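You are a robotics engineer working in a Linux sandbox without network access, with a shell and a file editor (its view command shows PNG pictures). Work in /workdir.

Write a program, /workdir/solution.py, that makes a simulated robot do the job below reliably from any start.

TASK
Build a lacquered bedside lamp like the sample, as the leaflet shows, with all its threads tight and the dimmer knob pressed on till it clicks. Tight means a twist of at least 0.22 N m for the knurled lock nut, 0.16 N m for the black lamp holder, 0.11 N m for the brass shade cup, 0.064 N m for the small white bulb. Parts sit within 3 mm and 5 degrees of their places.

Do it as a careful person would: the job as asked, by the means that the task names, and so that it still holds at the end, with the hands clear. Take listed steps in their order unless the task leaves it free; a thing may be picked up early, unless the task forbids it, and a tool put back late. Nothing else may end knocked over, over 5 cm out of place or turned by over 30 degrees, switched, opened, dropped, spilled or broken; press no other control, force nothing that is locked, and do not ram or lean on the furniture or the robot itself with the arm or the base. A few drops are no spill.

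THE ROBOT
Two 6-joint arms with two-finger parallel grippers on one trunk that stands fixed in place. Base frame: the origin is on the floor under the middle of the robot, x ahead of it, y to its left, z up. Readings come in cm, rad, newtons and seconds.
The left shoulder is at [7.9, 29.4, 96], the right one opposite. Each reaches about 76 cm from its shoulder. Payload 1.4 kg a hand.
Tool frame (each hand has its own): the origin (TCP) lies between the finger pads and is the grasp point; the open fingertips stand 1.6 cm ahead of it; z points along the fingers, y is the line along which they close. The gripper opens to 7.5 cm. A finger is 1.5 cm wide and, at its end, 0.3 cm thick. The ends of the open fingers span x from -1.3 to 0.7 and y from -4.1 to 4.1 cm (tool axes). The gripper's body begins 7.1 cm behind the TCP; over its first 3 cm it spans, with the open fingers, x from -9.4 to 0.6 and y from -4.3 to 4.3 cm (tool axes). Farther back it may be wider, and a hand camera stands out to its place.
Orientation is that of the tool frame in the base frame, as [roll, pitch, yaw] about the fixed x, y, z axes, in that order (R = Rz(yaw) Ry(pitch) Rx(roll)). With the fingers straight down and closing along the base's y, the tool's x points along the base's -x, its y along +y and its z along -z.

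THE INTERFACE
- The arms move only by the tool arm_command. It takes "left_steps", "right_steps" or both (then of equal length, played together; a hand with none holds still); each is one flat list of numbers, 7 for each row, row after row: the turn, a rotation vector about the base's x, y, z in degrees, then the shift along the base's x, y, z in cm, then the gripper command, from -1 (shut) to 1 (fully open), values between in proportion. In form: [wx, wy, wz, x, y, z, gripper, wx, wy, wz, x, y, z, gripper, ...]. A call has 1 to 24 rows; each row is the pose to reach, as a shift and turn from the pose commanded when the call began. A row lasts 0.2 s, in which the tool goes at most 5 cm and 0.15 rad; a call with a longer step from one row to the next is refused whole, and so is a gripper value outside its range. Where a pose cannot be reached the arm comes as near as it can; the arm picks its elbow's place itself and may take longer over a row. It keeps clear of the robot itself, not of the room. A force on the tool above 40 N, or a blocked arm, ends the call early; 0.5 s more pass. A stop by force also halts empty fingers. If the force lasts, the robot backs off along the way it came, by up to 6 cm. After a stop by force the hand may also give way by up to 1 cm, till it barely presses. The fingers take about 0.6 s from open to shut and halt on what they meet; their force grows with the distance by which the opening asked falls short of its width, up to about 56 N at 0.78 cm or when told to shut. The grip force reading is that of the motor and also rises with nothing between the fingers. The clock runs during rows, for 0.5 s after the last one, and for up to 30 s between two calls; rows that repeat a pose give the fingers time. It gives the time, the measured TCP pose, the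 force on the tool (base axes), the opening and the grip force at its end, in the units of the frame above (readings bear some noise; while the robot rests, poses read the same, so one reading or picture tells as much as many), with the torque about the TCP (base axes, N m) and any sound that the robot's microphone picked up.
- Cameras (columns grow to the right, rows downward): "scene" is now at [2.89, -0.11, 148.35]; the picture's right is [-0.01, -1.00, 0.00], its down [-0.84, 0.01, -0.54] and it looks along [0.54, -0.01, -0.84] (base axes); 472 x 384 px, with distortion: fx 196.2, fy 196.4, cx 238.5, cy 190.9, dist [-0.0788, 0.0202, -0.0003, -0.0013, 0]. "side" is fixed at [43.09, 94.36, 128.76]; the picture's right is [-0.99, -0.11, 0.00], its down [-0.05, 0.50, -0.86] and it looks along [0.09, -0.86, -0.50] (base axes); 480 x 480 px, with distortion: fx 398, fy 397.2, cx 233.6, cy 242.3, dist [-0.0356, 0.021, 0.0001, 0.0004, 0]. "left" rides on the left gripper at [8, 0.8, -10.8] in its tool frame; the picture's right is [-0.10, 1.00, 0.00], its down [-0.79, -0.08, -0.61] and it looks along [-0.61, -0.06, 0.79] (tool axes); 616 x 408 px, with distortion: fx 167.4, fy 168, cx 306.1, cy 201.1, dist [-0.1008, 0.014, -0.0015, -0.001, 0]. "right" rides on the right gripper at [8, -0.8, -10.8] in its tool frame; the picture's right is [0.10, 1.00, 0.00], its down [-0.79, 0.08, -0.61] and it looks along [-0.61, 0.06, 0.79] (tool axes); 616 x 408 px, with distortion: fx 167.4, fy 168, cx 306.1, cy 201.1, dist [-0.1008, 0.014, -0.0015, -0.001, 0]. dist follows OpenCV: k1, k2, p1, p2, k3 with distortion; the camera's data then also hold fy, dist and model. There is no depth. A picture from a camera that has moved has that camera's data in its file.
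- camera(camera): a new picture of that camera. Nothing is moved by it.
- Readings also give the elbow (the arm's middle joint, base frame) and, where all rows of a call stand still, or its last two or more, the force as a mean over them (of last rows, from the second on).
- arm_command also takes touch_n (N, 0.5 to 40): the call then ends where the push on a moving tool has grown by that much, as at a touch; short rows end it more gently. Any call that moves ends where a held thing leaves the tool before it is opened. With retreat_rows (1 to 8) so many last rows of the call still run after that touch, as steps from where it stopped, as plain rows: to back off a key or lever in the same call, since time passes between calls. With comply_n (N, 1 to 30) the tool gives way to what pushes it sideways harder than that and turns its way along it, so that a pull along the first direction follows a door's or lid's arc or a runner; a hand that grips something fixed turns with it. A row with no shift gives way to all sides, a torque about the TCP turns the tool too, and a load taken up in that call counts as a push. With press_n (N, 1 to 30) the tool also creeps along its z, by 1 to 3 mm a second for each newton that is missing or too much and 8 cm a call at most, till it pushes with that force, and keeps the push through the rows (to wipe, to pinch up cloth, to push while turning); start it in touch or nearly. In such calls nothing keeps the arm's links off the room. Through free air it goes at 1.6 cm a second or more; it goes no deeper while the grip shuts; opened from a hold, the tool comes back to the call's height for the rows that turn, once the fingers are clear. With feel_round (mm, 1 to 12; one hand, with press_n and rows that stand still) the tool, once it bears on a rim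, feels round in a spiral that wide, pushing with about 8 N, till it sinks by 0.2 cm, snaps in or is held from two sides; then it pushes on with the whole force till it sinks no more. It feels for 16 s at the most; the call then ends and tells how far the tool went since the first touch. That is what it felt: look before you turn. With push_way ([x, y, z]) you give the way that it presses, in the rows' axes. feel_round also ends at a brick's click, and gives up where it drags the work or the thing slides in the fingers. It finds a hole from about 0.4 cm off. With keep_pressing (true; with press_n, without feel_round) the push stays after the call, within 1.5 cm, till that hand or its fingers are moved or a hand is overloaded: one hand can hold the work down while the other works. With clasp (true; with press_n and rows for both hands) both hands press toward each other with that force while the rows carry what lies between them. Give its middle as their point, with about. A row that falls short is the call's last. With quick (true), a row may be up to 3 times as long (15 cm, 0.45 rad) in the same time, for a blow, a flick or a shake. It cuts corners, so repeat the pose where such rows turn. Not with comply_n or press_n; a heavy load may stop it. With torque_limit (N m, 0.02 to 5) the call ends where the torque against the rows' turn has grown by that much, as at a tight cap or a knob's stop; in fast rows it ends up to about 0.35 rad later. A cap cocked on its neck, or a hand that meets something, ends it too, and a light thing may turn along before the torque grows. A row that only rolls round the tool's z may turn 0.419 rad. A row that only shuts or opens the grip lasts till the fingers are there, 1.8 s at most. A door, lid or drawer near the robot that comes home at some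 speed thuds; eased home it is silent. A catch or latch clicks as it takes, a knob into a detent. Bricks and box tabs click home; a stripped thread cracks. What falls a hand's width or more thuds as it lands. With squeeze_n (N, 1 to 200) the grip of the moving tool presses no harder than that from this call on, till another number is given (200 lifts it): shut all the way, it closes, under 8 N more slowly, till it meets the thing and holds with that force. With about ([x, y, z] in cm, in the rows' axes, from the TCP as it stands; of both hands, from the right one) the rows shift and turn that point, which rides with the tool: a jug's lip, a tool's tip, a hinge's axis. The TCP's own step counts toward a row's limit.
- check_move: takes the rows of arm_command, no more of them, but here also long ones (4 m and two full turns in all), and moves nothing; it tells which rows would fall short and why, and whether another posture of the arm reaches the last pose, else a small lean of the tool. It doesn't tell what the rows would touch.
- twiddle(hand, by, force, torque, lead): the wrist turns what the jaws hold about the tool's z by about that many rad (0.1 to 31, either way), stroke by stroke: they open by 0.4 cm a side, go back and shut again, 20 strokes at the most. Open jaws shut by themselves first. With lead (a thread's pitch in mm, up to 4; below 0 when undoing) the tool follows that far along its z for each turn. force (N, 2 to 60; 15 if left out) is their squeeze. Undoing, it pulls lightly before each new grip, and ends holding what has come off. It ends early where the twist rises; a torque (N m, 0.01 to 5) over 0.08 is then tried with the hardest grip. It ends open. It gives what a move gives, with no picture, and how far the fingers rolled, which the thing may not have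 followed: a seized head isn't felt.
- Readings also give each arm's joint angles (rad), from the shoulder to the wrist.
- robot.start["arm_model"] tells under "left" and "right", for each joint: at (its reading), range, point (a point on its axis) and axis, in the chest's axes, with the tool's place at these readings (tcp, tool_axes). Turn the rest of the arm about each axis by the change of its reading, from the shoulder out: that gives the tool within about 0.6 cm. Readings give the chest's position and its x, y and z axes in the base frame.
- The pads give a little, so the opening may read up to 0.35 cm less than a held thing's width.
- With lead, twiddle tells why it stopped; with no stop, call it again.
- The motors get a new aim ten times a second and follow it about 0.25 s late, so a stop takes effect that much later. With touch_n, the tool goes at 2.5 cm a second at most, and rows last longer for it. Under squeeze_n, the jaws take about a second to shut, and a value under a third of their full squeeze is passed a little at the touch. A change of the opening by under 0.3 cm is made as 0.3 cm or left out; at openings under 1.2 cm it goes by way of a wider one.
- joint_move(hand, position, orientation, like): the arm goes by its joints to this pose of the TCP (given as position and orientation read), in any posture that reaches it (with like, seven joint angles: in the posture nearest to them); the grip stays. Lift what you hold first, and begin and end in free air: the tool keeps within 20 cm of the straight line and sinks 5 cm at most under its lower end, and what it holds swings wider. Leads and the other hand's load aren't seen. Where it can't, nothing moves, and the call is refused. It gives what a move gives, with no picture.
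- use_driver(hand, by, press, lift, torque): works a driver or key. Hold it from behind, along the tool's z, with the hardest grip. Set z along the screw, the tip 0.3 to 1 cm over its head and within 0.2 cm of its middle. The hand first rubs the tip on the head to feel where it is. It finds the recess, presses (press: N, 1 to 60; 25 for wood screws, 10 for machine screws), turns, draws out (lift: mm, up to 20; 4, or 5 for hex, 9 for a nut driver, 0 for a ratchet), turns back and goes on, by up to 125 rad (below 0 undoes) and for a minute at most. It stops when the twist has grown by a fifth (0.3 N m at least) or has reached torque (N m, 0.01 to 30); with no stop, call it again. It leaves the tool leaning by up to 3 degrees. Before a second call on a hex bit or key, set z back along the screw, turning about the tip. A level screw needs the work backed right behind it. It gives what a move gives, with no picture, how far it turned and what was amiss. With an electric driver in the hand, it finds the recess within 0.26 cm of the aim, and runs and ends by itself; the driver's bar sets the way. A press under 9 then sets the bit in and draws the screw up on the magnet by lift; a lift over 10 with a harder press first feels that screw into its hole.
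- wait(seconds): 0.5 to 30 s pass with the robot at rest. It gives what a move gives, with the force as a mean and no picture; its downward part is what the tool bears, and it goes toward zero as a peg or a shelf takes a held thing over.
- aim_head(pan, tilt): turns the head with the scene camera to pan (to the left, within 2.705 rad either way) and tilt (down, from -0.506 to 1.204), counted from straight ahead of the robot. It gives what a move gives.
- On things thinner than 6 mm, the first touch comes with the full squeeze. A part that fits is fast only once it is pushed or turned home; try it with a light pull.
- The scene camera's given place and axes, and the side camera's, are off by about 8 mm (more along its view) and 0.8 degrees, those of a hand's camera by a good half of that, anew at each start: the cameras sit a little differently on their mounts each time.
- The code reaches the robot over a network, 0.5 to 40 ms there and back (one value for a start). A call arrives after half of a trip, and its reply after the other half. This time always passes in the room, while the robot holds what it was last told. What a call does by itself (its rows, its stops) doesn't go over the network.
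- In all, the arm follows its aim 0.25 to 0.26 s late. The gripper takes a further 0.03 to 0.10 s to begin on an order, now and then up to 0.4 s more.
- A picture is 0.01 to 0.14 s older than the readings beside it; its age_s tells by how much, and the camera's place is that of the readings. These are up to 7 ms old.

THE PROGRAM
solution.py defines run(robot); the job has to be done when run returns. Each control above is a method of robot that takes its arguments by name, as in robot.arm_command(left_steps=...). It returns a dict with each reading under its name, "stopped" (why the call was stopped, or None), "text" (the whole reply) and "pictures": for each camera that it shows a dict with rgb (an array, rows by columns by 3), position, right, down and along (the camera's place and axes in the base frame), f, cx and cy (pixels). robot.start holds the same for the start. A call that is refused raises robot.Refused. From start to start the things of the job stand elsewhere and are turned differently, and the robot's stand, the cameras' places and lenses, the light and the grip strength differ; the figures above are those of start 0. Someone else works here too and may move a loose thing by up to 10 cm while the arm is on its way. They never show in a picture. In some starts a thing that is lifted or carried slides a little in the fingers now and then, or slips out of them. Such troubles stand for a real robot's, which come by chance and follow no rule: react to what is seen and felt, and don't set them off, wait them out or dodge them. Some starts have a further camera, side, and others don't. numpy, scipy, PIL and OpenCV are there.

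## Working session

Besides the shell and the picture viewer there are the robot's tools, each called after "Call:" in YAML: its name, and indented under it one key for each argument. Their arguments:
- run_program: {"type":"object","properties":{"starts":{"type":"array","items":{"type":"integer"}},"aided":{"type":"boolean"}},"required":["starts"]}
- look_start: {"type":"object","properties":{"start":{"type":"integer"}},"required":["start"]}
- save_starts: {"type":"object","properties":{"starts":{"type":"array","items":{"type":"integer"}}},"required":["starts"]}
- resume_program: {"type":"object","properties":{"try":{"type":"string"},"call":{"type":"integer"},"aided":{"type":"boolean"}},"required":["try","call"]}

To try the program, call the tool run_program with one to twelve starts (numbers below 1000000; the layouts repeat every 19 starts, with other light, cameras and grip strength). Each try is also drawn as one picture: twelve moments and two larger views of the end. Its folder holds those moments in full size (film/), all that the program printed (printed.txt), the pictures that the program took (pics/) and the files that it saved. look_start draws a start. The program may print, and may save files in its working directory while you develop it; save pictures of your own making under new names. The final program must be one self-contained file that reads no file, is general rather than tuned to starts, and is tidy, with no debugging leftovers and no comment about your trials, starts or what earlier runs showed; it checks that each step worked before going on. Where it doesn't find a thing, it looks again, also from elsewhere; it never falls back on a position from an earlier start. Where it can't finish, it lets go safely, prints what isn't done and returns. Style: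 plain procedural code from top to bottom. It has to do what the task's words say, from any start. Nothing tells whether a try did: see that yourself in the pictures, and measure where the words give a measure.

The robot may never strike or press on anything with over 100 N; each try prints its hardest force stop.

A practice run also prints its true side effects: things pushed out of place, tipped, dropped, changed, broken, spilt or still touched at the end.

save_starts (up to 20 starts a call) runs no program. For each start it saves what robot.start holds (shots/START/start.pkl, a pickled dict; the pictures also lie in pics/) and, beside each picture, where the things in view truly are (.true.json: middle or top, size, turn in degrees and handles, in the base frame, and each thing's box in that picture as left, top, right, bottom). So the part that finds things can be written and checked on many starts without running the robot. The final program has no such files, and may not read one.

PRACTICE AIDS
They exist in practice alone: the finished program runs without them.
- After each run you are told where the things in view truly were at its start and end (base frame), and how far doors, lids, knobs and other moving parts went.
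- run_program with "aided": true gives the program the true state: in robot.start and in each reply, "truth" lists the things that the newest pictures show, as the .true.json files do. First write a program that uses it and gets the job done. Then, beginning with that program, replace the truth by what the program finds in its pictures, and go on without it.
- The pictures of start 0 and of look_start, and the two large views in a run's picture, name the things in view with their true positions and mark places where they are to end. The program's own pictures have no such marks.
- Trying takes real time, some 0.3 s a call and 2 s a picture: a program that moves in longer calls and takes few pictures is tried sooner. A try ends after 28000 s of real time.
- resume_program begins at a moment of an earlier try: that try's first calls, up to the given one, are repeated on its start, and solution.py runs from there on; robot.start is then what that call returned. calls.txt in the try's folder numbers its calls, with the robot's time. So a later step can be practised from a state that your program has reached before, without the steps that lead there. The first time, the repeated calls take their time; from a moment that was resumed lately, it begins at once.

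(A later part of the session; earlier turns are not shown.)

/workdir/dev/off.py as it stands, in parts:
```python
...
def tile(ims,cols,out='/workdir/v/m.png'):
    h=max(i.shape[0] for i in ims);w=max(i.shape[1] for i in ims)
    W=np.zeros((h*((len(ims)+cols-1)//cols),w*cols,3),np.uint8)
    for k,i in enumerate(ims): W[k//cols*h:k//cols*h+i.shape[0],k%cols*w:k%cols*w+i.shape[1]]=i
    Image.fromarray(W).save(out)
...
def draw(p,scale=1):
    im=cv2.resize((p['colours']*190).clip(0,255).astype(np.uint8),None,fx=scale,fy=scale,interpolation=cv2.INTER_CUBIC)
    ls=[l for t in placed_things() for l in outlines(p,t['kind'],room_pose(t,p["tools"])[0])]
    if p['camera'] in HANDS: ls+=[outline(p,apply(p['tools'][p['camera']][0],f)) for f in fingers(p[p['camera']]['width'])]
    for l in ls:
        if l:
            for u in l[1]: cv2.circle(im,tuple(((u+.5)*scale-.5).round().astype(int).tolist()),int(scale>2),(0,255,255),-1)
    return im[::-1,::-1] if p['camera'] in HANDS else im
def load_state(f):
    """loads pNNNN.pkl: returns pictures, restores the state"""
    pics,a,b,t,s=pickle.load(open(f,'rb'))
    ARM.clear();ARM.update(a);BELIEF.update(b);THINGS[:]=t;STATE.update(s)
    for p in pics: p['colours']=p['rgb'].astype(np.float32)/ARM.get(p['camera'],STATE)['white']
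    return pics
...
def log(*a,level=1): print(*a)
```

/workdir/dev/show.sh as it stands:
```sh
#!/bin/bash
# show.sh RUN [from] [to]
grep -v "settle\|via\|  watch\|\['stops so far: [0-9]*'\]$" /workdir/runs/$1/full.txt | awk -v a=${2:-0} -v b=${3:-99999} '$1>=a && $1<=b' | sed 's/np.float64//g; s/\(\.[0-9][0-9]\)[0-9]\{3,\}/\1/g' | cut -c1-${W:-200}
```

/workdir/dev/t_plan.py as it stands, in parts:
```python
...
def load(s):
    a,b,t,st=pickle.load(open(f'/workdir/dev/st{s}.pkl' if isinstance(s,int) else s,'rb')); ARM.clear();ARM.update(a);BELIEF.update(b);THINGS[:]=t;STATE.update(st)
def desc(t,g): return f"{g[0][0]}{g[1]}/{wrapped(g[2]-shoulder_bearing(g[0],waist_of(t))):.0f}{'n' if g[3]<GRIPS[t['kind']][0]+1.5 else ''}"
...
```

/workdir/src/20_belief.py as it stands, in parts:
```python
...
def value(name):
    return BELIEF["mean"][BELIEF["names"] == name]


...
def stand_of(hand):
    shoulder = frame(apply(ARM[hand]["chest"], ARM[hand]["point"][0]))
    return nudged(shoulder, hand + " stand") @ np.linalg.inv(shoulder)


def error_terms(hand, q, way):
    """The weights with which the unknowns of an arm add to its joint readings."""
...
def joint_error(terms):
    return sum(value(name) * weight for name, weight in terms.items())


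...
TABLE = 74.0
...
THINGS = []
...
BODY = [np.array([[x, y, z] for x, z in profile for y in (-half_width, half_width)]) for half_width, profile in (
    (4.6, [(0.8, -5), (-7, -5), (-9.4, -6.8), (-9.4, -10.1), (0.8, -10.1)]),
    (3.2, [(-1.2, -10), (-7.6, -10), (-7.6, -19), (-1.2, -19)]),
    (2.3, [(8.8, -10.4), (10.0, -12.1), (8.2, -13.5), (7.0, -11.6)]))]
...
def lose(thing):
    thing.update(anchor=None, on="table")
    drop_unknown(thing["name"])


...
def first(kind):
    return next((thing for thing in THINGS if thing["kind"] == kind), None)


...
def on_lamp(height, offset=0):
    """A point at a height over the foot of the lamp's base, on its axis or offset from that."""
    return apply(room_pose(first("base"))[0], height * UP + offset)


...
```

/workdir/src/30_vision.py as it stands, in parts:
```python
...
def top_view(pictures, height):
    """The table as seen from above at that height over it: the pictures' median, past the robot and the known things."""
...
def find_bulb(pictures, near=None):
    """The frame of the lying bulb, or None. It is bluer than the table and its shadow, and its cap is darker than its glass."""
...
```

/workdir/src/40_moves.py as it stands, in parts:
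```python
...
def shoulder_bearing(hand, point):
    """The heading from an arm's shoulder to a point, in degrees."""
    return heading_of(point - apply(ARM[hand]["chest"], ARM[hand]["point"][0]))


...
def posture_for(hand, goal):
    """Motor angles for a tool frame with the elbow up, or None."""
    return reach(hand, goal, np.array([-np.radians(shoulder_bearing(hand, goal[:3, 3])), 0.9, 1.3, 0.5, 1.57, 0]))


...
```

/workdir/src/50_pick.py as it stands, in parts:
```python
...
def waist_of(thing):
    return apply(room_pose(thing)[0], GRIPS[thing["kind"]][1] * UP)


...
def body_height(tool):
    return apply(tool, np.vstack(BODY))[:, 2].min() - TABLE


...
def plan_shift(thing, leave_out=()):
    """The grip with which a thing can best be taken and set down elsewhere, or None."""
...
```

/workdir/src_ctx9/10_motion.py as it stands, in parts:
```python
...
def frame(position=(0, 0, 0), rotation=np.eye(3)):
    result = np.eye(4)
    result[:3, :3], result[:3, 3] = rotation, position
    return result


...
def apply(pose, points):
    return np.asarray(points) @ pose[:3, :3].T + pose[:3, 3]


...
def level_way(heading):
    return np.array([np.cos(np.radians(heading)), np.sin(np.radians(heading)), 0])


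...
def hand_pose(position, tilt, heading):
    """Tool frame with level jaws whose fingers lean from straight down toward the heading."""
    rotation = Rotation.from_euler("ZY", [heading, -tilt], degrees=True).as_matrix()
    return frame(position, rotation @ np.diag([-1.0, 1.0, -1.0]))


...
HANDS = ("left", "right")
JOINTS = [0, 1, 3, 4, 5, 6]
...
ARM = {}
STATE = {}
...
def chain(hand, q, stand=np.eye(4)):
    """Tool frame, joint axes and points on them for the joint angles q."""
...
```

```bash
cd /workdir && grep -h "pick knob\|TROUBLE\|width\|pick bulb" runs/027_start15/full.txt | cut -c1-170; cat > dev/t_far.py <<'EOF'
import sys; sys.path.insert(0,'/workdir/dev')
from t_plan import *
for s in range(19):
    load(s); out=[]
    for t in THINGS[:17]:
        if t['anchor'] is None: continue
        w=waist_of(t); d=[np.linalg.norm((w-apply(ARM[h]['chest'],ARM[h]['point'][0]))[:2]) for h in HANDS]
        if min(d)>56: 
            g=plan_shift(t); out.append(f"{t['kind']} {w[:2].round()} d{np.round(d)} {desc(t,g) if g else None} {STATE['cost']:.1f};")
    print(s,on_lamp(0)[:2].round(),*out)
EOF
python3 dev/t_far.py; sed -n 1,32p src/50_pick.py | head -5; sed -n '/^def survey/,/^def body_height/p' src/50_pick.py
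```

```text
63 TROUBLE disc 1 130.5 the disc is not where it was
832   pick bulb 13 right -38 16.1 4.75 13.99 [ 21.11 -17.18  75.3 ] [-0.03 -1.    0.  ]
833 TROUBLE bulb 13 1397.9 the right arm finds no clear way
863   pick bulb 13 right 14 -19.52 4.45 1.02 [45.55 -1.73 75.3 ] [0.96 0.28 0.  ]
885   pick bulb 13 right -14 3.22 4.45 -0.01 [33.3  -5.59 75.3 ] [0.71 0.71 0.  ]
1058 TROUBLE bulb 13 1703.1 the right arm cannot reach along its way
1314   pick knob 16 right 57 0.0 3.7 5.7 [70.38  3.   74.  ] [0. 0. 1.]
1333   width 0.0
1333 TROUBLE knob 16 2146.6 the fingers did not shut on the knob
1376   pick knob 16 right 58 0.0 3.7 9.62 [70.31  3.19 74.  ] [-0.  0.  1.]
1402   width 0.0
1402 TROUBLE knob 16 2269.8 the fingers did not shut on the knob
1445   pick knob 16 right 58 0.0 3.7 10.16 [70.35  3.2  74.  ] [-0.  0.  1.]
1470   width 0.0
1470 TROUBLE knob 16 2391.8 the fingers did not shut on the knob
1513   pick knob 16 right 58 0.0 3.7 9.62 [70.35  3.17 74.  ] [-0.  0.  1.]
1539   width 0.0
1539 TROUBLE knob 16 2515.0 the fingers did not shut on the knob
1582   pick knob 16 right 58 -0.0 3.7 10.03 [70.35  3.16 74.  ] [-0. -0.  1.]
1595   width 0.0
1595 TROUBLE knob 16 2627.2 the fingers did not shut on the knob
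1641   pick knob 16 right 58 -3.14 3.7 9.32 [70.11  3.53 74.  ] [-0. -0.  1.]
1664   width 0.0
1664 TROUBLE knob 16 2754.5 the fingers did not shut on the knob
1703   pick knob 16 right 58 -6.2 3.7 9.4 [70.16  3.49 74.  ] [-0. -0.  1.]
1725   width 0.0
1725 TROUBLE knob 16 2875.3 the fingers did not shut on the knob
1767   pick knob 16 right 58 0.0 3.7 9.63 [70.05  3.78 74.  ] [-0.  0.  1.]
1789   width 0.0
1789 TROUBLE knob 16 2991.2 the fingers did not shut on the knob
0 [55.  4.] green bead [69. 35.] d[63. 91.] l42/0 0.2; blue bead [67. 44.] d[62. 96.] l38/0 0.2; neck [68. 10.] d[66. 74.] l46/-12 0.6; cup [67. -4.] d[70. 67.] r46/0 0.6;
1 [55. -0.] disc [63. 40.] d[58. 91.] l30/0 0.1; spacer [66. 21.] d[61. 79.] l34/0 0.1; vase [70. -0.] d[71. 71.] l56/-12 5.1; holder [ 64. -11.] d[71. 60.] r38/0 0.5;
2 [50. -0.] spacer [62. 16.] d[58. 72.] l30/0 0.1; red bead [61.  9.] d[59. 68.] l34/0 0.1; knob [ 63. -17.] d[74. 59.] r30/0 0.4;
3 [49. -0.] red bead [60. 48.] d[57. 95.] l26/0 0.1; knob [59.  4.] d[59. 63.] l30/0 0.1;
4 [54.  0.] neck [69.  3.] d[68. 71.] l50/-12 1.3; holder [ 68. -16.] d[77. 64.] r46/-24n 2.0; shade [ 65. -23.] d[80. 59.] r34/0 0.4;
5 [53. -5.] cone [61.  8.] d[59. 67.] l30/0 0.1; blue bead [64. 17.] d[60. 75.] l30/0 0.1; nut [70. -9.] d[75. 67.] r46/0 3.9; holder [66. -1.] d[67. 66.] l46/0 0.3;
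6 [44.  5.] crown [59.  3.] d[60. 63.] l34/0 0.1;
7 [49.  5.] spacer [65.  6.] d[63. 69.] l42/0 0.2; nut [ 64. -16.] d[74. 59.] r34/0 0.4; holder [61. -1.] d[63. 62.] r38/0 0.5;
8 [44.  5.] knob [57. -3.] d[61. 58.] r26/0 0.4;
9 [49.  5.] vase [64.  7.] d[62. 69.] l38/0 0.2; spacer [66. 15.] d[62. 75.] l38/0 0.2; bulb [65. -8.] d[70. 63.] r54/48 10.4;
10 [49.  0.] blue bead [62. 37.] d[57. 88.] l26/0 0.1; neck [63. -4.] d[66. 63.] r42/0 0.5;
11 [49.  5.] disc [62. 39.] d[56. 89.] l26/0 0.1; neck [61.  0.] d[62. 63.] r42/0 0.5;
12 [49. -1.] spacer [63.  0.] d[64. 64.] l42/0 0.2; neck [ 62. -30.] d[83. 56.] r34/0 0.6; crown [61. -8.] d[67. 60.] r30/0 0.4;
13 [55.  1.] green bead [61. 14.] d[57. 70.] l26/0 0.4; holder [ 68. -21.] d[80. 62.] r38/0 0.2; shade [ 61. -13.] d[70. 58.] r30/0 0.1;
14 [43.  5.] green bead [56.  5.] d[56. 61.] r34/0 0.1;
15 [55. 10.] green bead [65. 23.] d[59. 79.] l34/0 0.4; spacer [65. 32.] d[60. 86.] l34/0 0.4; shade [70. 11.] d[67. 76.] l52/-12 0.9; knob [70.  3.] d[70. 72.] None 40.0;
16 [49.  0.] green bead [60.  4.] d[60. 64.] l30/0 0.4; vase [63. 21.] d[57. 76.] l26/0 0.4; spacer [66. 36.] d[60. 89.] l30/0 0.4; nut [62. -6.] d[66. 61.] r34/0 0.1; knob [ 65. -21.] d[78. 60.] r30/0 0.1;
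17 [50. -9.] blue bead [62. 25.] d[56. 79.] l26/12 0.7; neck [61. -4.] d[64. 60.] l42/0 0.5;
18 [49.  5.] cone [63. 25.] d[57. 79.] l26/0 0.4; disc [64. 13.] d[60. 72.] l34/0 0.4; knob [65. -5.] d[69. 64.] r42/0 0.2;


# ---------------------------------------------------------------- looking

# Places of the left hand from which the table is looked over: x, y, z, tilt and heading.
def survey():
    """Looks over the whole table with all cameras."""
    for hand in HANDS:
        park(hand)
    forget_wobbles()
    pictures = [photograph("scene")]
    for hand in HANDS:
        STATE["busy"], ARM[hand]["grip"] = hand, 1.0
        for view in VIEWS:
            goal = posture_for(hand, side_pose(hand, *(view + whim([3, 3, 0, 5, 10]))))
            if is_clear(hand, goal, 2.5):
                travel(hand, goal)
                pictures.append(photograph(hand))
        park(hand)
    (second_sight if STATE["calibrated"] else first_sight)(pictures)
    keep_pictures(pictures[:1], pictures)  #D


def watch(hand, point):
    """Brings a hand to where its camera sees both a point on the lamp and the lamp's base, as near as there is room for it."""
    point = np.r_[point[:2], np.clip(point[2], TABLE + 8, TABLE + 25)]
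    for back, swing in ((10, 15), (12, 15), (14, 25), (14, 0), (18, 35), (18, 0), (24, 45)):
        heading = shoulder_bearing(hand, point) - swing * side_of(hand)
        goal = posture_for(hand, hand_pose(point - back * level_way(heading) + 1.5 * UP, 40, heading))
        if is_clear(hand, goal, 1.0) and arms_gap(hand, goal) > 1.5:
            log("    watch", back, swing, arms_gap(hand, goal), level=2)  #D
            if np.abs(goal - ARM[hand]["motor"]).max() > 0.08:
                ARM[hand]["grip"] = 1.0
                travel(hand, goal)
                relax(hand)
            return


# ---------------------------------------------------------------- choosing a grip

# For each kind: the width between the fingers, and the height over its foot of its waist, where the fingers take it.
GRIPS = {"cone": (5.6, 0.35), "disc": (4.7, 0.42), "red bead": (4.0, 0.9), "green bead": (4.0, 0.9), "blue bead": (4.0, 0.9),
         "spacer": (2.5, 0.4), "vase": (5.3, 1.2), "neck": (3.6, 0.4), "nut": (2.9, 0.43), "holder": (3.0, 0.8),
         "cup": (5.6, 0.8), "bulb": (2.65, 3.3), "shade": (4.9, 3.9), "crown": (5.5, 1.0), "knob": (1.9, 0.95)}
# The least and the best tilt of the tool for putting a thing on.
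LEANS = {**dict.fromkeys(GRIPS, (20, 42)), "bulb": (47, 75), "shade": (24, 52), "crown": (24, 48), "knob": (45, 50)}


def waist_of(thing):
    return apply(room_pose(thing)[0], GRIPS[thing["kind"]][1] * UP)


def grip_pose(thing, tilt, heading):
    """The tool frame in which the fingertips reach a little past a thing's waist, but the hand keeps above what it rests on."""
    waist, lowest = waist_of(thing), points_of(thing, room_pose(thing)[0])[:, 2].min()
    floor = TABLE if lowest < TABLE + 0.4 else lowest + 0.15 * (thing["on"] == "table")
    corner, middle = (0.7 if tilt > 0 else -0.5), 0.1 + 0.6 * np.tanh(tilt / 20)
    height = max(waist[2] - 0.6, floor + 0.13) + (corner - middle) * np.sin(np.radians(tilt))
    ahead = np.interp(tilt, [-30, 0, 45, 65], [-0.1, 0, 0.1, 0.45]) * level_way(heading)
    tool = hand_pose([*(waist + ahead)[:2], height], tilt, heading) @ frame([-middle, 0, -1.6])
    return raised(tool, max(0, (0.2 if STATE["retries"] else 0.45) - body_height(tool)))


def body_height(tool):
```

```bash
cd /workdir && awk '$1>=1314 && $1<=1403' runs/027_start15/full.txt | grep -v "stops so far" | cut -c1-150 | head -70; ls runs/027_start15 | grep "^p13\|^p14" | tr '\n' ' '
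```

```text
1314   pin 0.52 4 177.65
1314   pick knob 16 right 57 0.0 3.7 5.7 [70.38  3.   74.  ] [0. 0. 1.]
1314     via [48.   -8.36 86.58]
1317     follow knob 16 0.6 0.6 [-0.    0.    1.   -0.04 -0.02 -0.  ]
1317   hover (0.71, 36) 0.57 0.0 [-0.05  0.12] 1.0
1319     follow knob 16 0.37 0.42 [ 0.    0.    1.   -0.23 -0.14 -0.  ]
1319   low (0.49, 36) [-0.06  0.13]
1319     settle [ 0.3   0.38 -0.41] [  8.14  51.3  -64.24  40.19  12.42  -8.  ]
1320     settle [-0.1   0.05 -0.54] [  0.83  38.23 -18.1   -8.49 -13.85  -0.61]
1321     settle [0.18 0.29 0.48] [ 0.99 21.76 -8.16 -0.1  -1.84 -0.3 ]
1322     settle [0.16 0.1  0.36] [  0.94   0.21   0.19 -30.03  -9.84   0.58]
1323     settle [-0.07 -0.    0.25] [ -1.16   3.07 -15.04  -1.11  -4.92  -1.26]
1323     settle [-0.24 -0.09 -0.45] [ -1.16   3.07 -15.04  -1.11  -4.92  -1.26]
1324     settle [-0.14 -0.06 -0.3 ] [ 0.19 -1.86  1.45 37.14  1.95  1.  ]
1325     settle [-0.13 -0.06 -0.26] [-0.15  1.65 -4.21 42.26 -0.13 -0.08]
1326     settle [-0.1  -0.05 -0.23] [ 0.28  0.73 -1.59 40.87  1.25  0.13]
1327     settle [-0.06 -0.03 -0.18] [-0.79  1.92 -4.46 41.93 -2.65 -0.43]
1328     settle [-0.06 -0.01 -0.2 ] [ 0.72  4.09 -9.12 47.05  1.46  0.91]
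1329     settle [-0.08  0.02 -0.21] [ 0.75  0.32 -0.25 41.73  0.65  0.38]
1330     settle [-0.04 -0.01 -0.17] [-0.58  1.86 -4.19 46.22 -1.37 -0.79]
1331     settle [ 0.01  0.05 -0.13] [  1.45   8.56 -20.11  53.98   3.24   0.75]
1333   width 0.0
1333 TROUBLE knob 16 2146.6 the fingers did not shut on the knob
1366   fallen knob 16 0.7 (array([70.33,  3.19, 74.  ]), array([0., 0., 1.]))
1370     via [42.68 25.83 83.57]
1376   pin 0.51 4 175.85
1376   pick knob 16 right 58 0.0 3.7 9.62 [70.31  3.19 74.  ] [-0.  0.  1.]
1376     via [52.61 -3.46 88.  ]
1379     follow knob 16 0.39 0.4 [-0.   -0.    1.   -0.07 -0.03  0.  ]
1379   hover (0.53, 36) 0.38 0.0 [-0.06  0.03] 0.93
1381     follow knob 16 0.21 0.21 [ 0.   -0.    1.    0.08 -0.23 -0.  ]
1381   low (0.39, 36) [-0.    0.09]
1381     settle [0.92 0.68 0.43] [ -2.52  50.15 -70.56  31.91  -8.28  -8.64]
1382     settle [-0.04 -0.1  -0.64] [ -0.88  39.05 -15.42  -4.92 -10.05  -1.11]
1383     settle [0.38 0.14 0.41] [ -0.65  35.14 -26.5    6.62  -2.35  -0.71]
1384     settle [0.34 0.15 0.33] [  0.75   2.64  -3.65 -33.53   0.86  -0.54]
1385     settle [0.36 0.14 0.34] [ -0.46   0.83  -1.71 -40.42  -0.4   -0.23]
1386     settle [ 0.08 -0.05 -0.04] [ -0.67  -1.9    2.88 -27.55   0.92   1.08]
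1386     settle [-0.09 -0.14 -0.74] [ -0.67  -1.9    2.88 -27.55   0.92   1.08]
1387     settle [-0.01 -0.17 -0.58] [-0.94 36.52 -2.95  0.93  0.96  0.44]
1388     settle [-0.05 -0.05 -0.55] [-0.35 38.42 -4.84  3.57  8.21 -1.1 ]
1389     settle [-0.04 -0.13 -0.58] [-0.68 34.66  3.07 -0.18  3.14  0.66]
1390     settle [-0.02 -0.11 -0.55] [ 0.37 39.97 -4.68  2.22  0.33  0.18]
1391     settle [ 0.18  0.03 -0.41] [  0.8   49.3  -25.06   6.14   0.78   0.24]
1392     settle [ 0.15  0.05 -0.43] [ -0.46  44.32  -2.57 -49.39  -4.17  -1.15]
1393     settle [ 0.16  0.03 -0.45] [  0.04  44.04  -0.01 -55.58   1.79   0.99]
1394     settle [ 0.12  0.03 -0.49] [  0.6   42.92   2.57 -58.06   0.76  -0.66]
1395     settle [ 0.15  0.   -0.48] [ -0.42  44.81  -1.31 -56.39   1.39   0.77]
1396     settle [ 0.18 -0.01 -0.5 ] [ -1.33  47.01  -4.42 -57.01  -3.16  -0.64]
1397     settle [ 0.17 -0.01 -0.53] [  0.21  47.16  -4.03 -57.91   0.41  -0.82]
1398     settle [ 0.18 -0.01 -0.54] [ -0.09  48.62  -6.86 -56.65  -0.1    0.  ]
1399     settle [ 0.15  0.01 -0.57] [  0.93  42.98   8.26 -71.21   0.84   0.4 ]
1402   width 0.0
1402 TROUBLE knob 16 2269.8 the fingers did not shut on the knob
p1305.pkl p1314.pkl p1317.pkl p1319.pkl p1366.pkl p1376.pkl p1379.pkl p1381.pkl p1435.pkl p1445.pkl p1448.pkl p1450.pkl 
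```

```bash
cd /workdir && python3 - <<'EOF'
import sys; sys.path.insert(0,'dev')
from off import *
ims=[]
for n in (1317,1319,1381):
    ps=load_state(f'runs/027_start15/p{n:04d}.pkl')
    p=ps[0]; k=first('knob')
    ims.append(cv2.resize(draw(p,3)[150:950,500:1400],None,fx=0.7,fy=0.7))
    T=p['tools']['right'][0]
    print(n,p['pose'][:3,3],'tip',apply(T,[0.7,0,1.6]),'body',body_height(T),'tilt',np.degrees(np.arccos(-T[2,2])),waist_of(k),ARM['right']['motor'])
tile(ims,3)
L=pickle.load(open('/workdir/runs/027_start15/log.pkl','rb'))
for c,name,kw,r,cmd in L:
    if 1319<=c<=1333 or 1383<=c<=1390:
        q=np.array(r['right_joint angles'])[JOINTS]
        T=chain('right',q+joint_error(error_terms('right',q,0)),stand_of('right'))[0]
        print(c,apply(T,[0.7,0,1.6]),[round(apply(T,b)[:,2].min()-TABLE,2) for b in BODY],round(np.degrees(np.arccos(-T[2,2])),1),q[2],r['right_force'],r['right_width'])
EOF
```

```text
1317 [57.603 -4.587 78.99 ] tip [70.061  2.653 78.393] body 4.051848572833265 tilt 56.98660777280715 [70.333  3.039 74.95 ] [0.473 1.379 0.601 0.164 1.551 0.014]
1319 [58.055 -4.397 76.483] tip [70.473  2.896 75.904] body 1.5400134245160757 tilt 57.07832951741872 [70.327  3.053 74.95 ] [0.474 1.486 0.483 0.173 1.551 0.009]
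1381 [57.443 -4.452 75.814] tip [69.833  2.818 75.067] body 0.9137657736312548 tilt 56.34575874245247 [70.328  3.275 74.95 ] [0.476 1.454 0.574 0.127 1.552 0.01 ]Traceback (most recent call last):
  File "<stdin>", line 14, in <module>
KeyError: 'right_joint angles'
```

View /workdir/v/m.png

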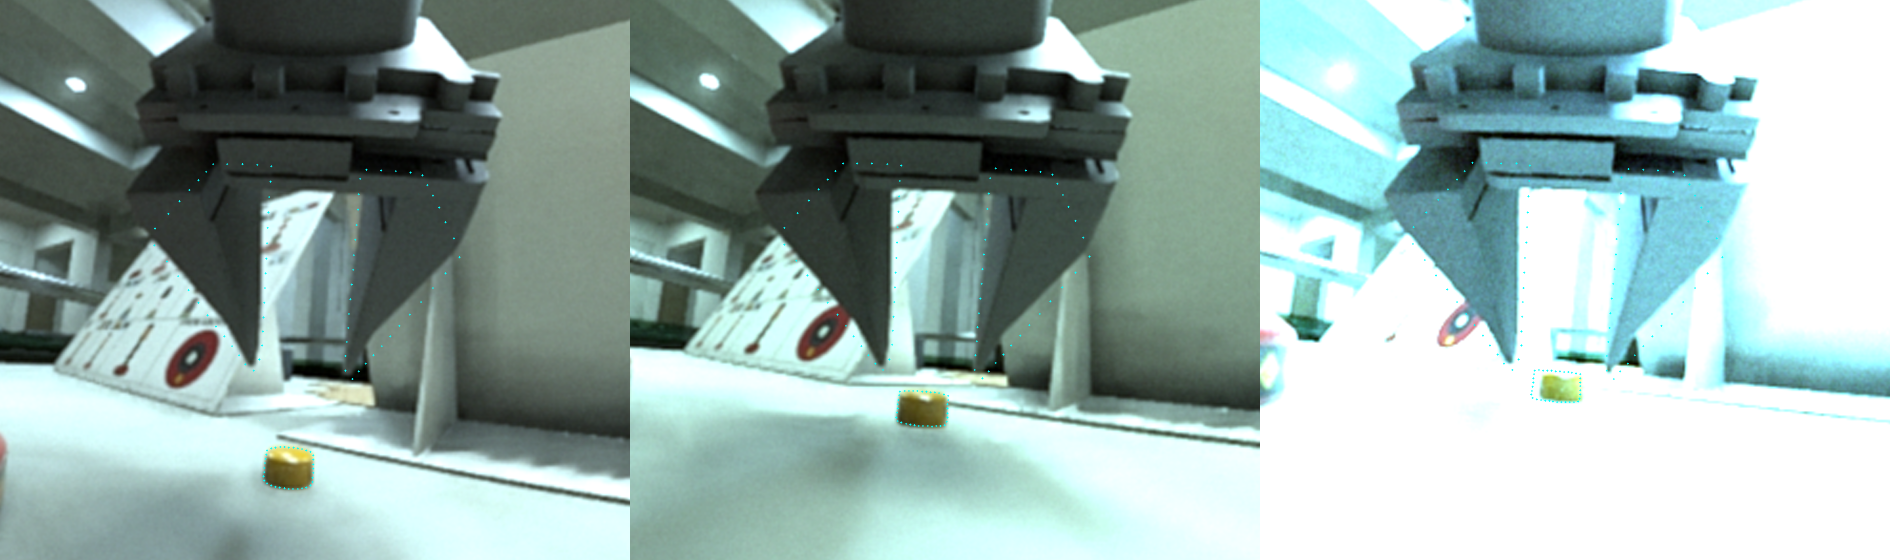

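```bash
cd /workdir && python3 - <<'EOF'
import sys; sys.path.insert(0,'dev')
from off import *
ps=load_state(f'runs/027_start15/p1381.pkl')
k=first('knob'); w=waist_of(k); hand='right'; b=shoulder_bearing(hand,w)
print(w,b,ARM[hand]['range'],ARM[hand]['point'],value('right stand'))
for tilt in np.arange(50,59):
  out=[]
  for short in (0,0.3,0.6):
    tool=hand_pose([*(w-short*level_way(b))[:2],TABLE+0.55],tilt,b)@frame([-0.7,0,-1.6])
    q=posture_for(hand,tool)
    out.append((None if q is None else round(q[2],2)))
  print(tilt,out,round(body_height(tool),2),np.linalg.norm(apply(tool, [-4, 0, -13]) - apply(ARM[hand]["chest"], ARM[hand]["point"][1])).round(2))
L=pickle.load(open('/workdir/runs/027_start15/log.pkl','rb'))
for c,name,kw,r,cmd in L:
    if name!='camera' and (1319<=c<=1333 or 1383<=c<=1390 or 1450<=c<=1470):
        q=np.array(r['right_joint angles'])[JOINTS]
        T=chain('right',q+joint_error(error_terms('right',q,0)),stand_of('right'))[0]
        print(c,apply(T,[0.7,0,1.6]),[round(apply(T,b)[:,2].min()-TABLE,2) for b in BODY],round(np.degrees(np.arccos(-T[2,2])),1),q[2],r['right_force'],r['right_width'])
EOF
```

```text
[70.328  3.275 74.95 ] 27.32978835518046 [[-2.583  3.019]
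 [-1.536  2.059]
 [ 0.035  3.054]
 [-1.536  1.536]
 [ 0.035  3.107]
 [-2.059  2.059]] [[  6.   -30.    -4.09]
 [  7.87 -30.72   0.  ]
 [ 10.76 -31.84  26.22]
 [ 34.2  -40.91  24.11]
 [ 37.75 -42.28  16.63]
 [ 33.98 -40.86  13.19]] [ 0.481  0.166 -0.221  0.001 -0.014  0.002]
50 [None, None, None] 2.06 62.93
51 [None, None, None] 1.81 62.72
52 [None, None, None] 1.56 62.52
53 [None, None, None] 1.3 62.33
54 [None, None, None] 1.05 62.14
55 [None, None, np.float64(0.43)] 0.79 61.95
56 [None, np.float64(0.44), np.float64(0.53)] 0.5 61.76
57 [np.float64(0.44), np.float64(0.53), np.float64(0.6)] 0.21 61.58
58 [np.float64(0.53), np.float64(0.6), np.float64(0.66)] -0.08 61.4
1320 [70.85   3.281 75.994] [np.float64(5.28), np.float64(9.58), np.float64(1.06)] 59.0 0.506 [0.4, -0.1, 1.7] 3.59
1321 [70.531  3.071 74.917] [np.float64(4.31), np.float64(8.66), np.float64(0.28)] 58.0 0.513 [-10.0, -5.1, 2.1] 3.59
1322 [70.61   3.196 75.153] [np.float64(4.48), np.float64(8.82), np.float64(0.38)] 58.4 0.513 [-3.8, -1.4, 0.3] 3.59
1323 [70.806  3.397 75.273] [np.float64(4.5), np.float64(8.77), np.float64(0.19)] 59.5 0.527 [7.4, 3.8, -1.3] 3.59
1324 [70.739  3.356 75.092] [np.float64(4.34), np.float64(8.62), np.float64(0.06)] 59.3 0.532 [11.3, 4.0, -1.2] 3.59
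1325 [70.708  3.34  75.054] [np.float64(4.31), np.float64(8.6), np.float64(0.06)] 59.2 0.532 [10.3, 4.7, -1.4] 3.59
1326 [70.668  3.319 74.966] [np.float64(4.24), np.float64(8.53), np.float64(0.0)] 59.1 0.534 [10.4, 4.8, -1.3] 3.59
1327 [70.646  3.307 74.949] [np.float64(4.23), np.float64(8.52), np.float64(0.0)] 59.1 0.536 [10.8, 5.5, -0.7] 3.59
1328 [70.665  3.318 75.091] [np.float64(4.35), np.float64(8.64), np.float64(0.1)] 59.2 0.545 [9.3, 5.1, -1.2] 3.59
1329 [70.665  3.318 75.091] [np.float64(4.35), np.float64(8.64), np.float64(0.1)] 59.2 0.545 [11.3, 4.8, -1.0] 3.59
1330 [70.618  3.293 74.95 ] [np.float64(4.22), np.float64(8.51), np.float64(-0.03)] 59.2 0.552 [7.6, 3.4, -1.1] 3.59
1331 [70.656  3.192 75.052] [np.float64(4.3), np.float64(8.59), np.float64(0.04)] 59.3 0.564 [-3.7, -1.3, 1.1] 3.59
1332 [70.605  3.166 74.97 ] [np.float64(4.24), np.float64(8.53), np.float64(0.0)] 59.1 0.565 [5.5, 1.9, -1.4] 3.59
1333 [70.731  3.236 75.117] [np.float64(4.32), np.float64(8.59), np.float64(-0.01)] 59.7 0.571 [7.5, 4.3, -0.2] 0.0
1383 [70.39   3.414 75.032] [np.float64(4.26), np.float64(8.51), np.float64(-0.09)] 59.7 0.618 [4.6, 2.9, 3.6] 3.69
1384 [70.433  3.478 75.263] [np.float64(4.46), np.float64(8.71), np.float64(0.07)] 59.9 0.62 [10.1, 5.0, 1.0] 3.69
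1385 [70.45   3.446 75.263] [np.float64(4.47), np.float64(8.71), np.float64(0.08)] 59.9 0.62 [4.9, 2.5, 1.5] 3.69
1386 [70.748  3.602 75.603] [np.float64(4.69), np.float64(8.86), np.float64(0.07)] 61.1 0.623 [5.9, 2.3, -1.1] 3.69
1387 [70.672  3.725 75.53 ] [np.float64(4.62), np.float64(8.79), np.float64(0.02)] 61.0 0.621 [-5.9, -2.1, 3.9] 3.69
1388 [70.677  3.625 75.413] [np.float64(4.52), np.float64(8.69), np.float64(-0.08)] 61.0 0.625 [-8.0, -3.5, 5.1] 3.69
1389 [70.671  3.622 75.465] [np.float64(4.57), np.float64(8.75), np.float64(-0.03)] 61.0 0.627 [-2.0, -1.5, 5.0] 3.69
1390 [70.656  3.614 75.443] [np.float64(4.55), np.float64(8.72), np.float64(-0.05)] 61.0 0.63 [1.0, 0.8, 3.1] 3.69
1451 [71.046  3.443 76.045] [np.float64(5.12), np.float64(9.28), np.float64(0.47)] 61.3 0.599 [-0.1, -0.6, 3.4] 3.7
1452 [70.696  3.321 75.387] [np.float64(4.54), np.float64(8.75), np.float64(0.05)] 60.4 0.618 [10.1, 5.4, -1.3] 3.7
1453 [70.729  3.298 75.399] [np.float64(4.53), np.float64(8.73), np.float64(0.0)] 60.6 0.627 [-0.8, -1.1, 0.6] 3.7
1454 [70.642  3.426 75.52 ] [np.float64(4.62), np.float64(8.81), np.float64(0.05)] 60.9 0.644 [9.9, 5.4, -0.3] 3.7
1455 [70.855  3.536 75.667] [np.float64(4.68), np.float64(8.82), np.float64(-0.05)] 61.7 0.644 [-3.0, -1.5, 4.2] 3.7
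1456 [70.872  3.504 75.667] [np.float64(4.69), np.float64(8.82), np.float64(-0.04)] 61.7 0.644 [5.6, 2.6, 5.1] 3.7
1457 [70.872  3.504 75.667] [np.float64(4.69), np.float64(8.82), np.float64(-0.04)] 61.7 0.644 [-2.0, -1.0, 5.1] 3.7
1458 [70.901  3.519 75.707] [np.float64(4.71), np.float64(8.84), np.float64(-0.04)] 61.8 0.644 [5.0, 2.6, 5.4] 3.7
1459 [70.872  3.504 75.667] [np.float64(4.69), np.float64(8.82), np.float64(-0.04)] 61.7 0.644 [-1.8, -1.0, 5.8] 3.7
1460 [70.855  3.536 75.667] [np.float64(4.68), np.float64(8.82), np.float64(-0.05)] 61.7 0.644 [-1.0, -0.3, 5.6] 3.7
1461 [70.872  3.504 75.667] [np.float64(4.69), np.float64(8.82), np.float64(-0.04)] 61.7 0.644 [-1.7, -1.3, 4.9] 3.7
1462 [70.901  3.519 75.707] [np.float64(4.71), np.float64(8.84), np.float64(-0.04)] 61.8 0.644 [5.8, 3.7, 4.6] 3.7
1463 [70.843  3.53  75.619] [np.float64(4.63), np.float64(8.77), np.float64(-0.09)] 61.7 0.646 [8.2, 3.4, 5.7] 3.7
1464 [70.917  3.487 75.707] [np.float64(4.71), np.float64(8.84), np.float64(-0.04)] 61.8 0.644 [2.1, 1.3, 5.5] 3.7
1465 [70.843  3.53  75.619] [np.float64(4.63), np.float64(8.77), np.float64(-0.09)] 61.7 0.646 [6.0, 3.6, 4.7] 3.7
1466 [70.86   3.498 75.618] [np.float64(4.64), np.float64(8.77), np.float64(-0.09)] 61.7 0.646 [5.7, 3.1, 4.8] 3.7
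1467 [70.901  3.519 75.707] [np.float64(4.71), np.float64(8.84), np.float64(-0.04)] 61.8 0.644 [-1.7, -0.7, 6.2] 3.7
1468 [70.884  3.552 75.707] [np.float64(4.71), np.float64(8.84), np.float64(-0.04)] 61.8 0.644 [-2.7, -0.7, 5.5] 3.7
1469 [70.935  3.497 75.778] [np.float64(4.77), np.float64(8.9), np.float64(0.02)] 61.9 0.644 [0.8, 0.8, 0.9] 3.7
1470 [70.935  3.497 75.778] [np.float64(4.77), np.float64(8.9), np.float64(0.02)] 61.9 0.644 [0.4, 0.9, -0.3] 0.0
```

```bash
cd /workdir && W=180 dev/show.sh 027_start15 1030 1062 | grep -v follow | tail -12; python3 - <<'EOF'
import sys; sys.path.insert(0,'dev')
from off import *
ims=[]
for r in ('027_start15','027_start9'):
    f=sorted(glob.glob(f'runs/{r}/p*.pkl'))[0]
    ps=load_state(f); lose(first('bulb'))
    c,v=top_view(ps,1.3)
    pose=find_bulb(ps); print(STATE['bulb score'],pose[:3,3])
    ims.append(cv2.resize((c*190*v[...,None]).clip(0,255).astype(np.uint8)[::-1,::-1],None,fx=2,fy=2))
tile(ims,1)
EOF
```

```text
1033   over (0.3, 35) (0.86, 31) (0.27, 31) None [-0.43  0.03  0.43 -0.   -0.02 -0.04] [55.38  9.9 ] 1.05 [-0.02 -0.  ]
1033    absent [(0.0), (0.01)]
1038   over (0.57, 45) (0.8, 31) (0.24, 40) None [-0.48  0.04  0.54 -0.   -0.05 -0.04] [55.4   9.87] 0.13 [-0.01  0.01]
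1038    absent [(0.02), (0.05)]
1041   sunk [0.11 0.21 0.2 ] 31.5 [([54.7, 9.7, 98.8], 172.0, 3)]
1043   sunk [-0.01  0.14  0.51] 22.96 [([54.8, 9.8, 98.5], 172.0, 0)]
1045   rest [-0.12  0.01 -0.07] [-0.    0.02] 24.8 [([54.9, 9.9, 98.4], 173.0, 0)]
1051   pulled 0.22 [([54.9, 10.0, 98.4], 137.0, 0)]
1056     lamp (0.95, 30) [55.39  9.84] [0.05 0.08 0.02]
1058 TROUBLE bulb 13 1703.1 the right arm cannot reach along its way
2.2306447 [45.628 -1.729 75.3  ]
2.3773913 [64.947 -4.757 75.3  ]
```

View /workdir/v/m.png

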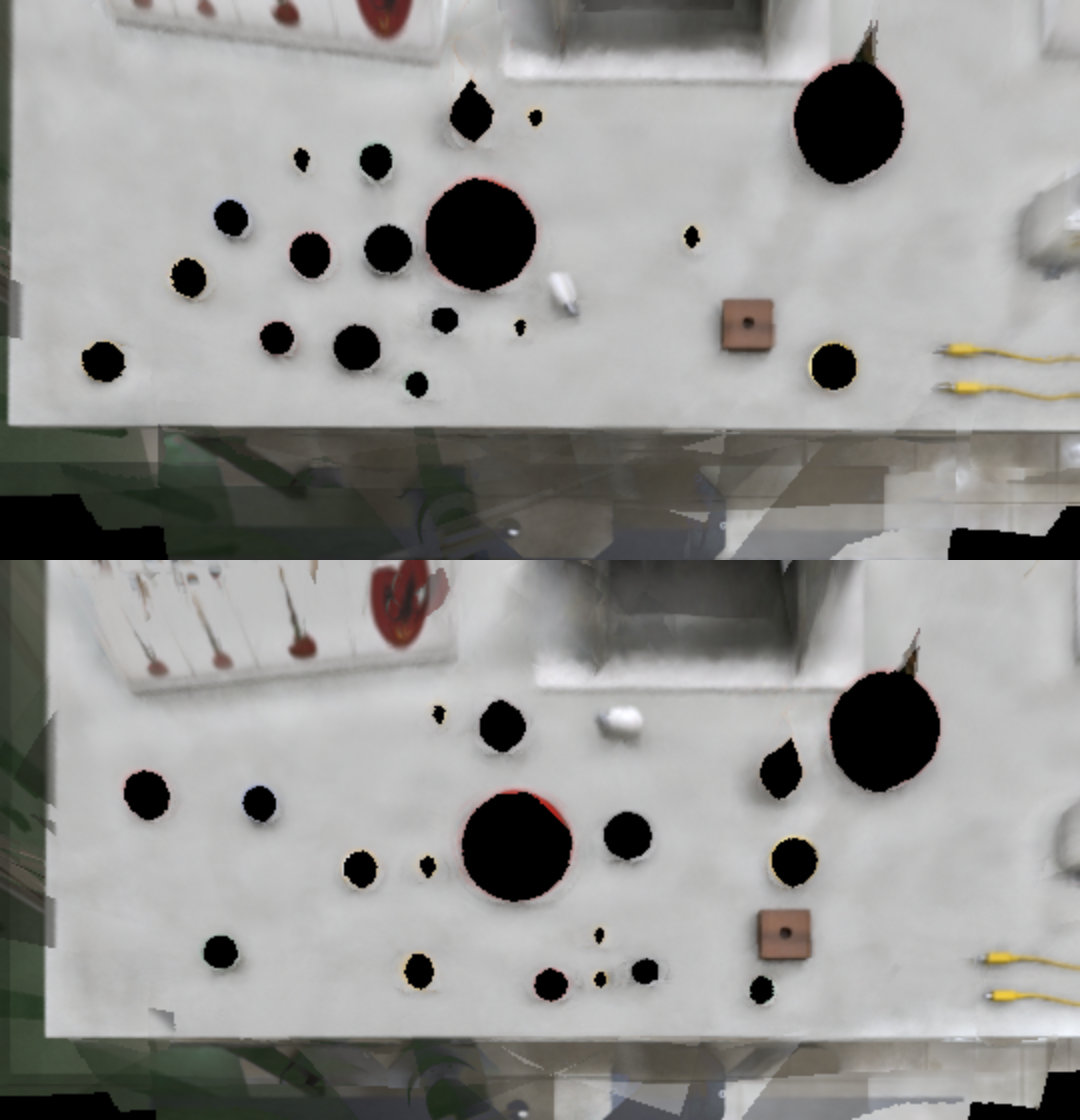

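```bash
cd /workdir && for r in 027_start4 024_start5 024_start18 027_start15 027_start8; do echo $r; awk '/pick bulb/{f=1} f' runs/$r/full.txt | grep "gripped\|sunk\|pulled" | head -5 | cut -c1-120; done; ls runs/027_start15/p00*; python3 - <<'EOF'
import sys; sys.path.insert(0,'dev')
from off import *
for f in sorted(glob.glob('runs/027_start15/p0[01]*.pkl')):
    ps=load_state(f)
    if len(ps)>5:
        lose(first('bulb')); c,v=top_view(ps,1.3); pose=find_bulb(ps); B=cv2.blur(c.mean(2),(25,25))
        at=lambda x,y:B[int((x-15)*4),int((y+65)*4)]
        print(f,STATE['bulb score'],pose[:3,3],at(21,-20),at(48,-1),at(34,0),at(33,0))
        im=cv2.resize((c*190*v[...,None]).clip(0,255).astype(np.uint8)[::-1,::-1],None,fx=2,fy=2)
tile([im],1)
EOF
```

```text
027_start4
946   gripped 2.95 23.1 [3.01 0.   1.89] [-0.96  0.   -0.27]
966   sunk [-0.01  0.03  0.18] 31.53 [([55.0, 0.0, 98.9], -156.0, 17)]
968   sunk [-0.15 -0.04  0.18] 27.11 [([55.1, 0.0, 98.9], -156.0, 17)]
970   sunk [-0.25 -0.1   0.17] 32.92 [([55.2, 0.1, 99.0], -156.0, 17)]
972   sunk [-0.4  -0.18  0.15] 28.28 [([55.4, 0.2, 99.0], -156.0, 17)]
024_start5
930   gripped 2.77 21.1 [3.09 0.   1.95] [-0.97  0.   -0.26]
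948   sunk [-0.18  0.08  0.13] 26.83 [([54.8, -5.1, 98.9], -106.0, 6)]
950   sunk [-0.14 -0.1   0.15] 24.95 [([54.9, -5.1, 99.0], -106.0, 6)]
952   sunk [-0.25  0.01  0.13] 23.87 [([54.9, -5.0, 99.0], -106.0, 6)]
961   sunk [-0.03  0.03  0.16] 25.62 [([54.7, -5.1, 98.9], -106.0, 5)]
024_start18
898   gripped 2.66 23.6 [-3.05  0.    1.63] [ 0.98  0.   -0.19]
919   gripped 2.63 21.9 [2.89 0.   1.86] [-0.97  0.   -0.24]
936   sunk [-0.02 -0.06  0.33] 30.4 [([50.6, 10.0, 98.8], -163.0, 2)]
938   sunk [-0.07  0.04  0.7 ] 24.61 [([50.7, 10.0, 98.4], -164.0, 0)]
946   pulled 0.18 [([50.6, 10.0, 98.4], 160.0, 0)]
027_start15
873   gripped 2.72 20.6 [3.55 0.   0.47] [-0.97  0.    0.24]
900   gripped 2.55 26.0 [2.96 0.   1.97] [-0.97  0.   -0.23]
914   sunk [-0.07 -0.01  0.23] 31.47 [([55.2, 10.4, 99.0], 172.0, 7)]
916   sunk [-0.07 -0.09  0.2 ] 31.02 [([55.3, 10.4, 99.0], 172.0, 7)]
918   sunk [-0.13 -0.15  0.2 ] 33.89 [([55.3, 10.4, 99.0], 172.0, 7)]
027_start8
1059   gripped 2.62 24.4 [-3.37  0.    0.34] [0.98 0.   0.18]
1078   gripped 2.59 22.5 [3.15 0.   2.  ] [-0.97  0.   -0.24]
1097   sunk [-0.2  -0.17  0.18] 22.98 [([45.3, 5.3, 99.0], -154.0, 4)]
1099   sunk [-0.27 -0.2   0.17] 20.33 [([45.4, 5.3, 99.0], -154.0, 4)]
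1101   sunk [-0.48 -0.41  0.18] 22.2 [([45.6, 5.5, 99.0], -154.0, 5)]
runs/027_start15/p0029.pkl
runs/027_start15/p0031.pkl
runs/027_start15/p0033.pkl
runs/027_start15/p0039.pkl
runs/027_start15/p0046.pkl
runs/027_start15/p0061.pkl
runs/027_start15/p0063.pkl
runs/027_start15/p0099.pkl
runs/027_start15/p0029.pkl 2.2306447 [45.628 -1.729 75.3  ] 0.5683408 0.95111537 0.94463 0.8450295
runs/027_start15/p0099.pkl 2.1811862 [ 21.109 -17.183  75.3  ] 0.6224117 0.9496523 0.9562226 0.8713501
```

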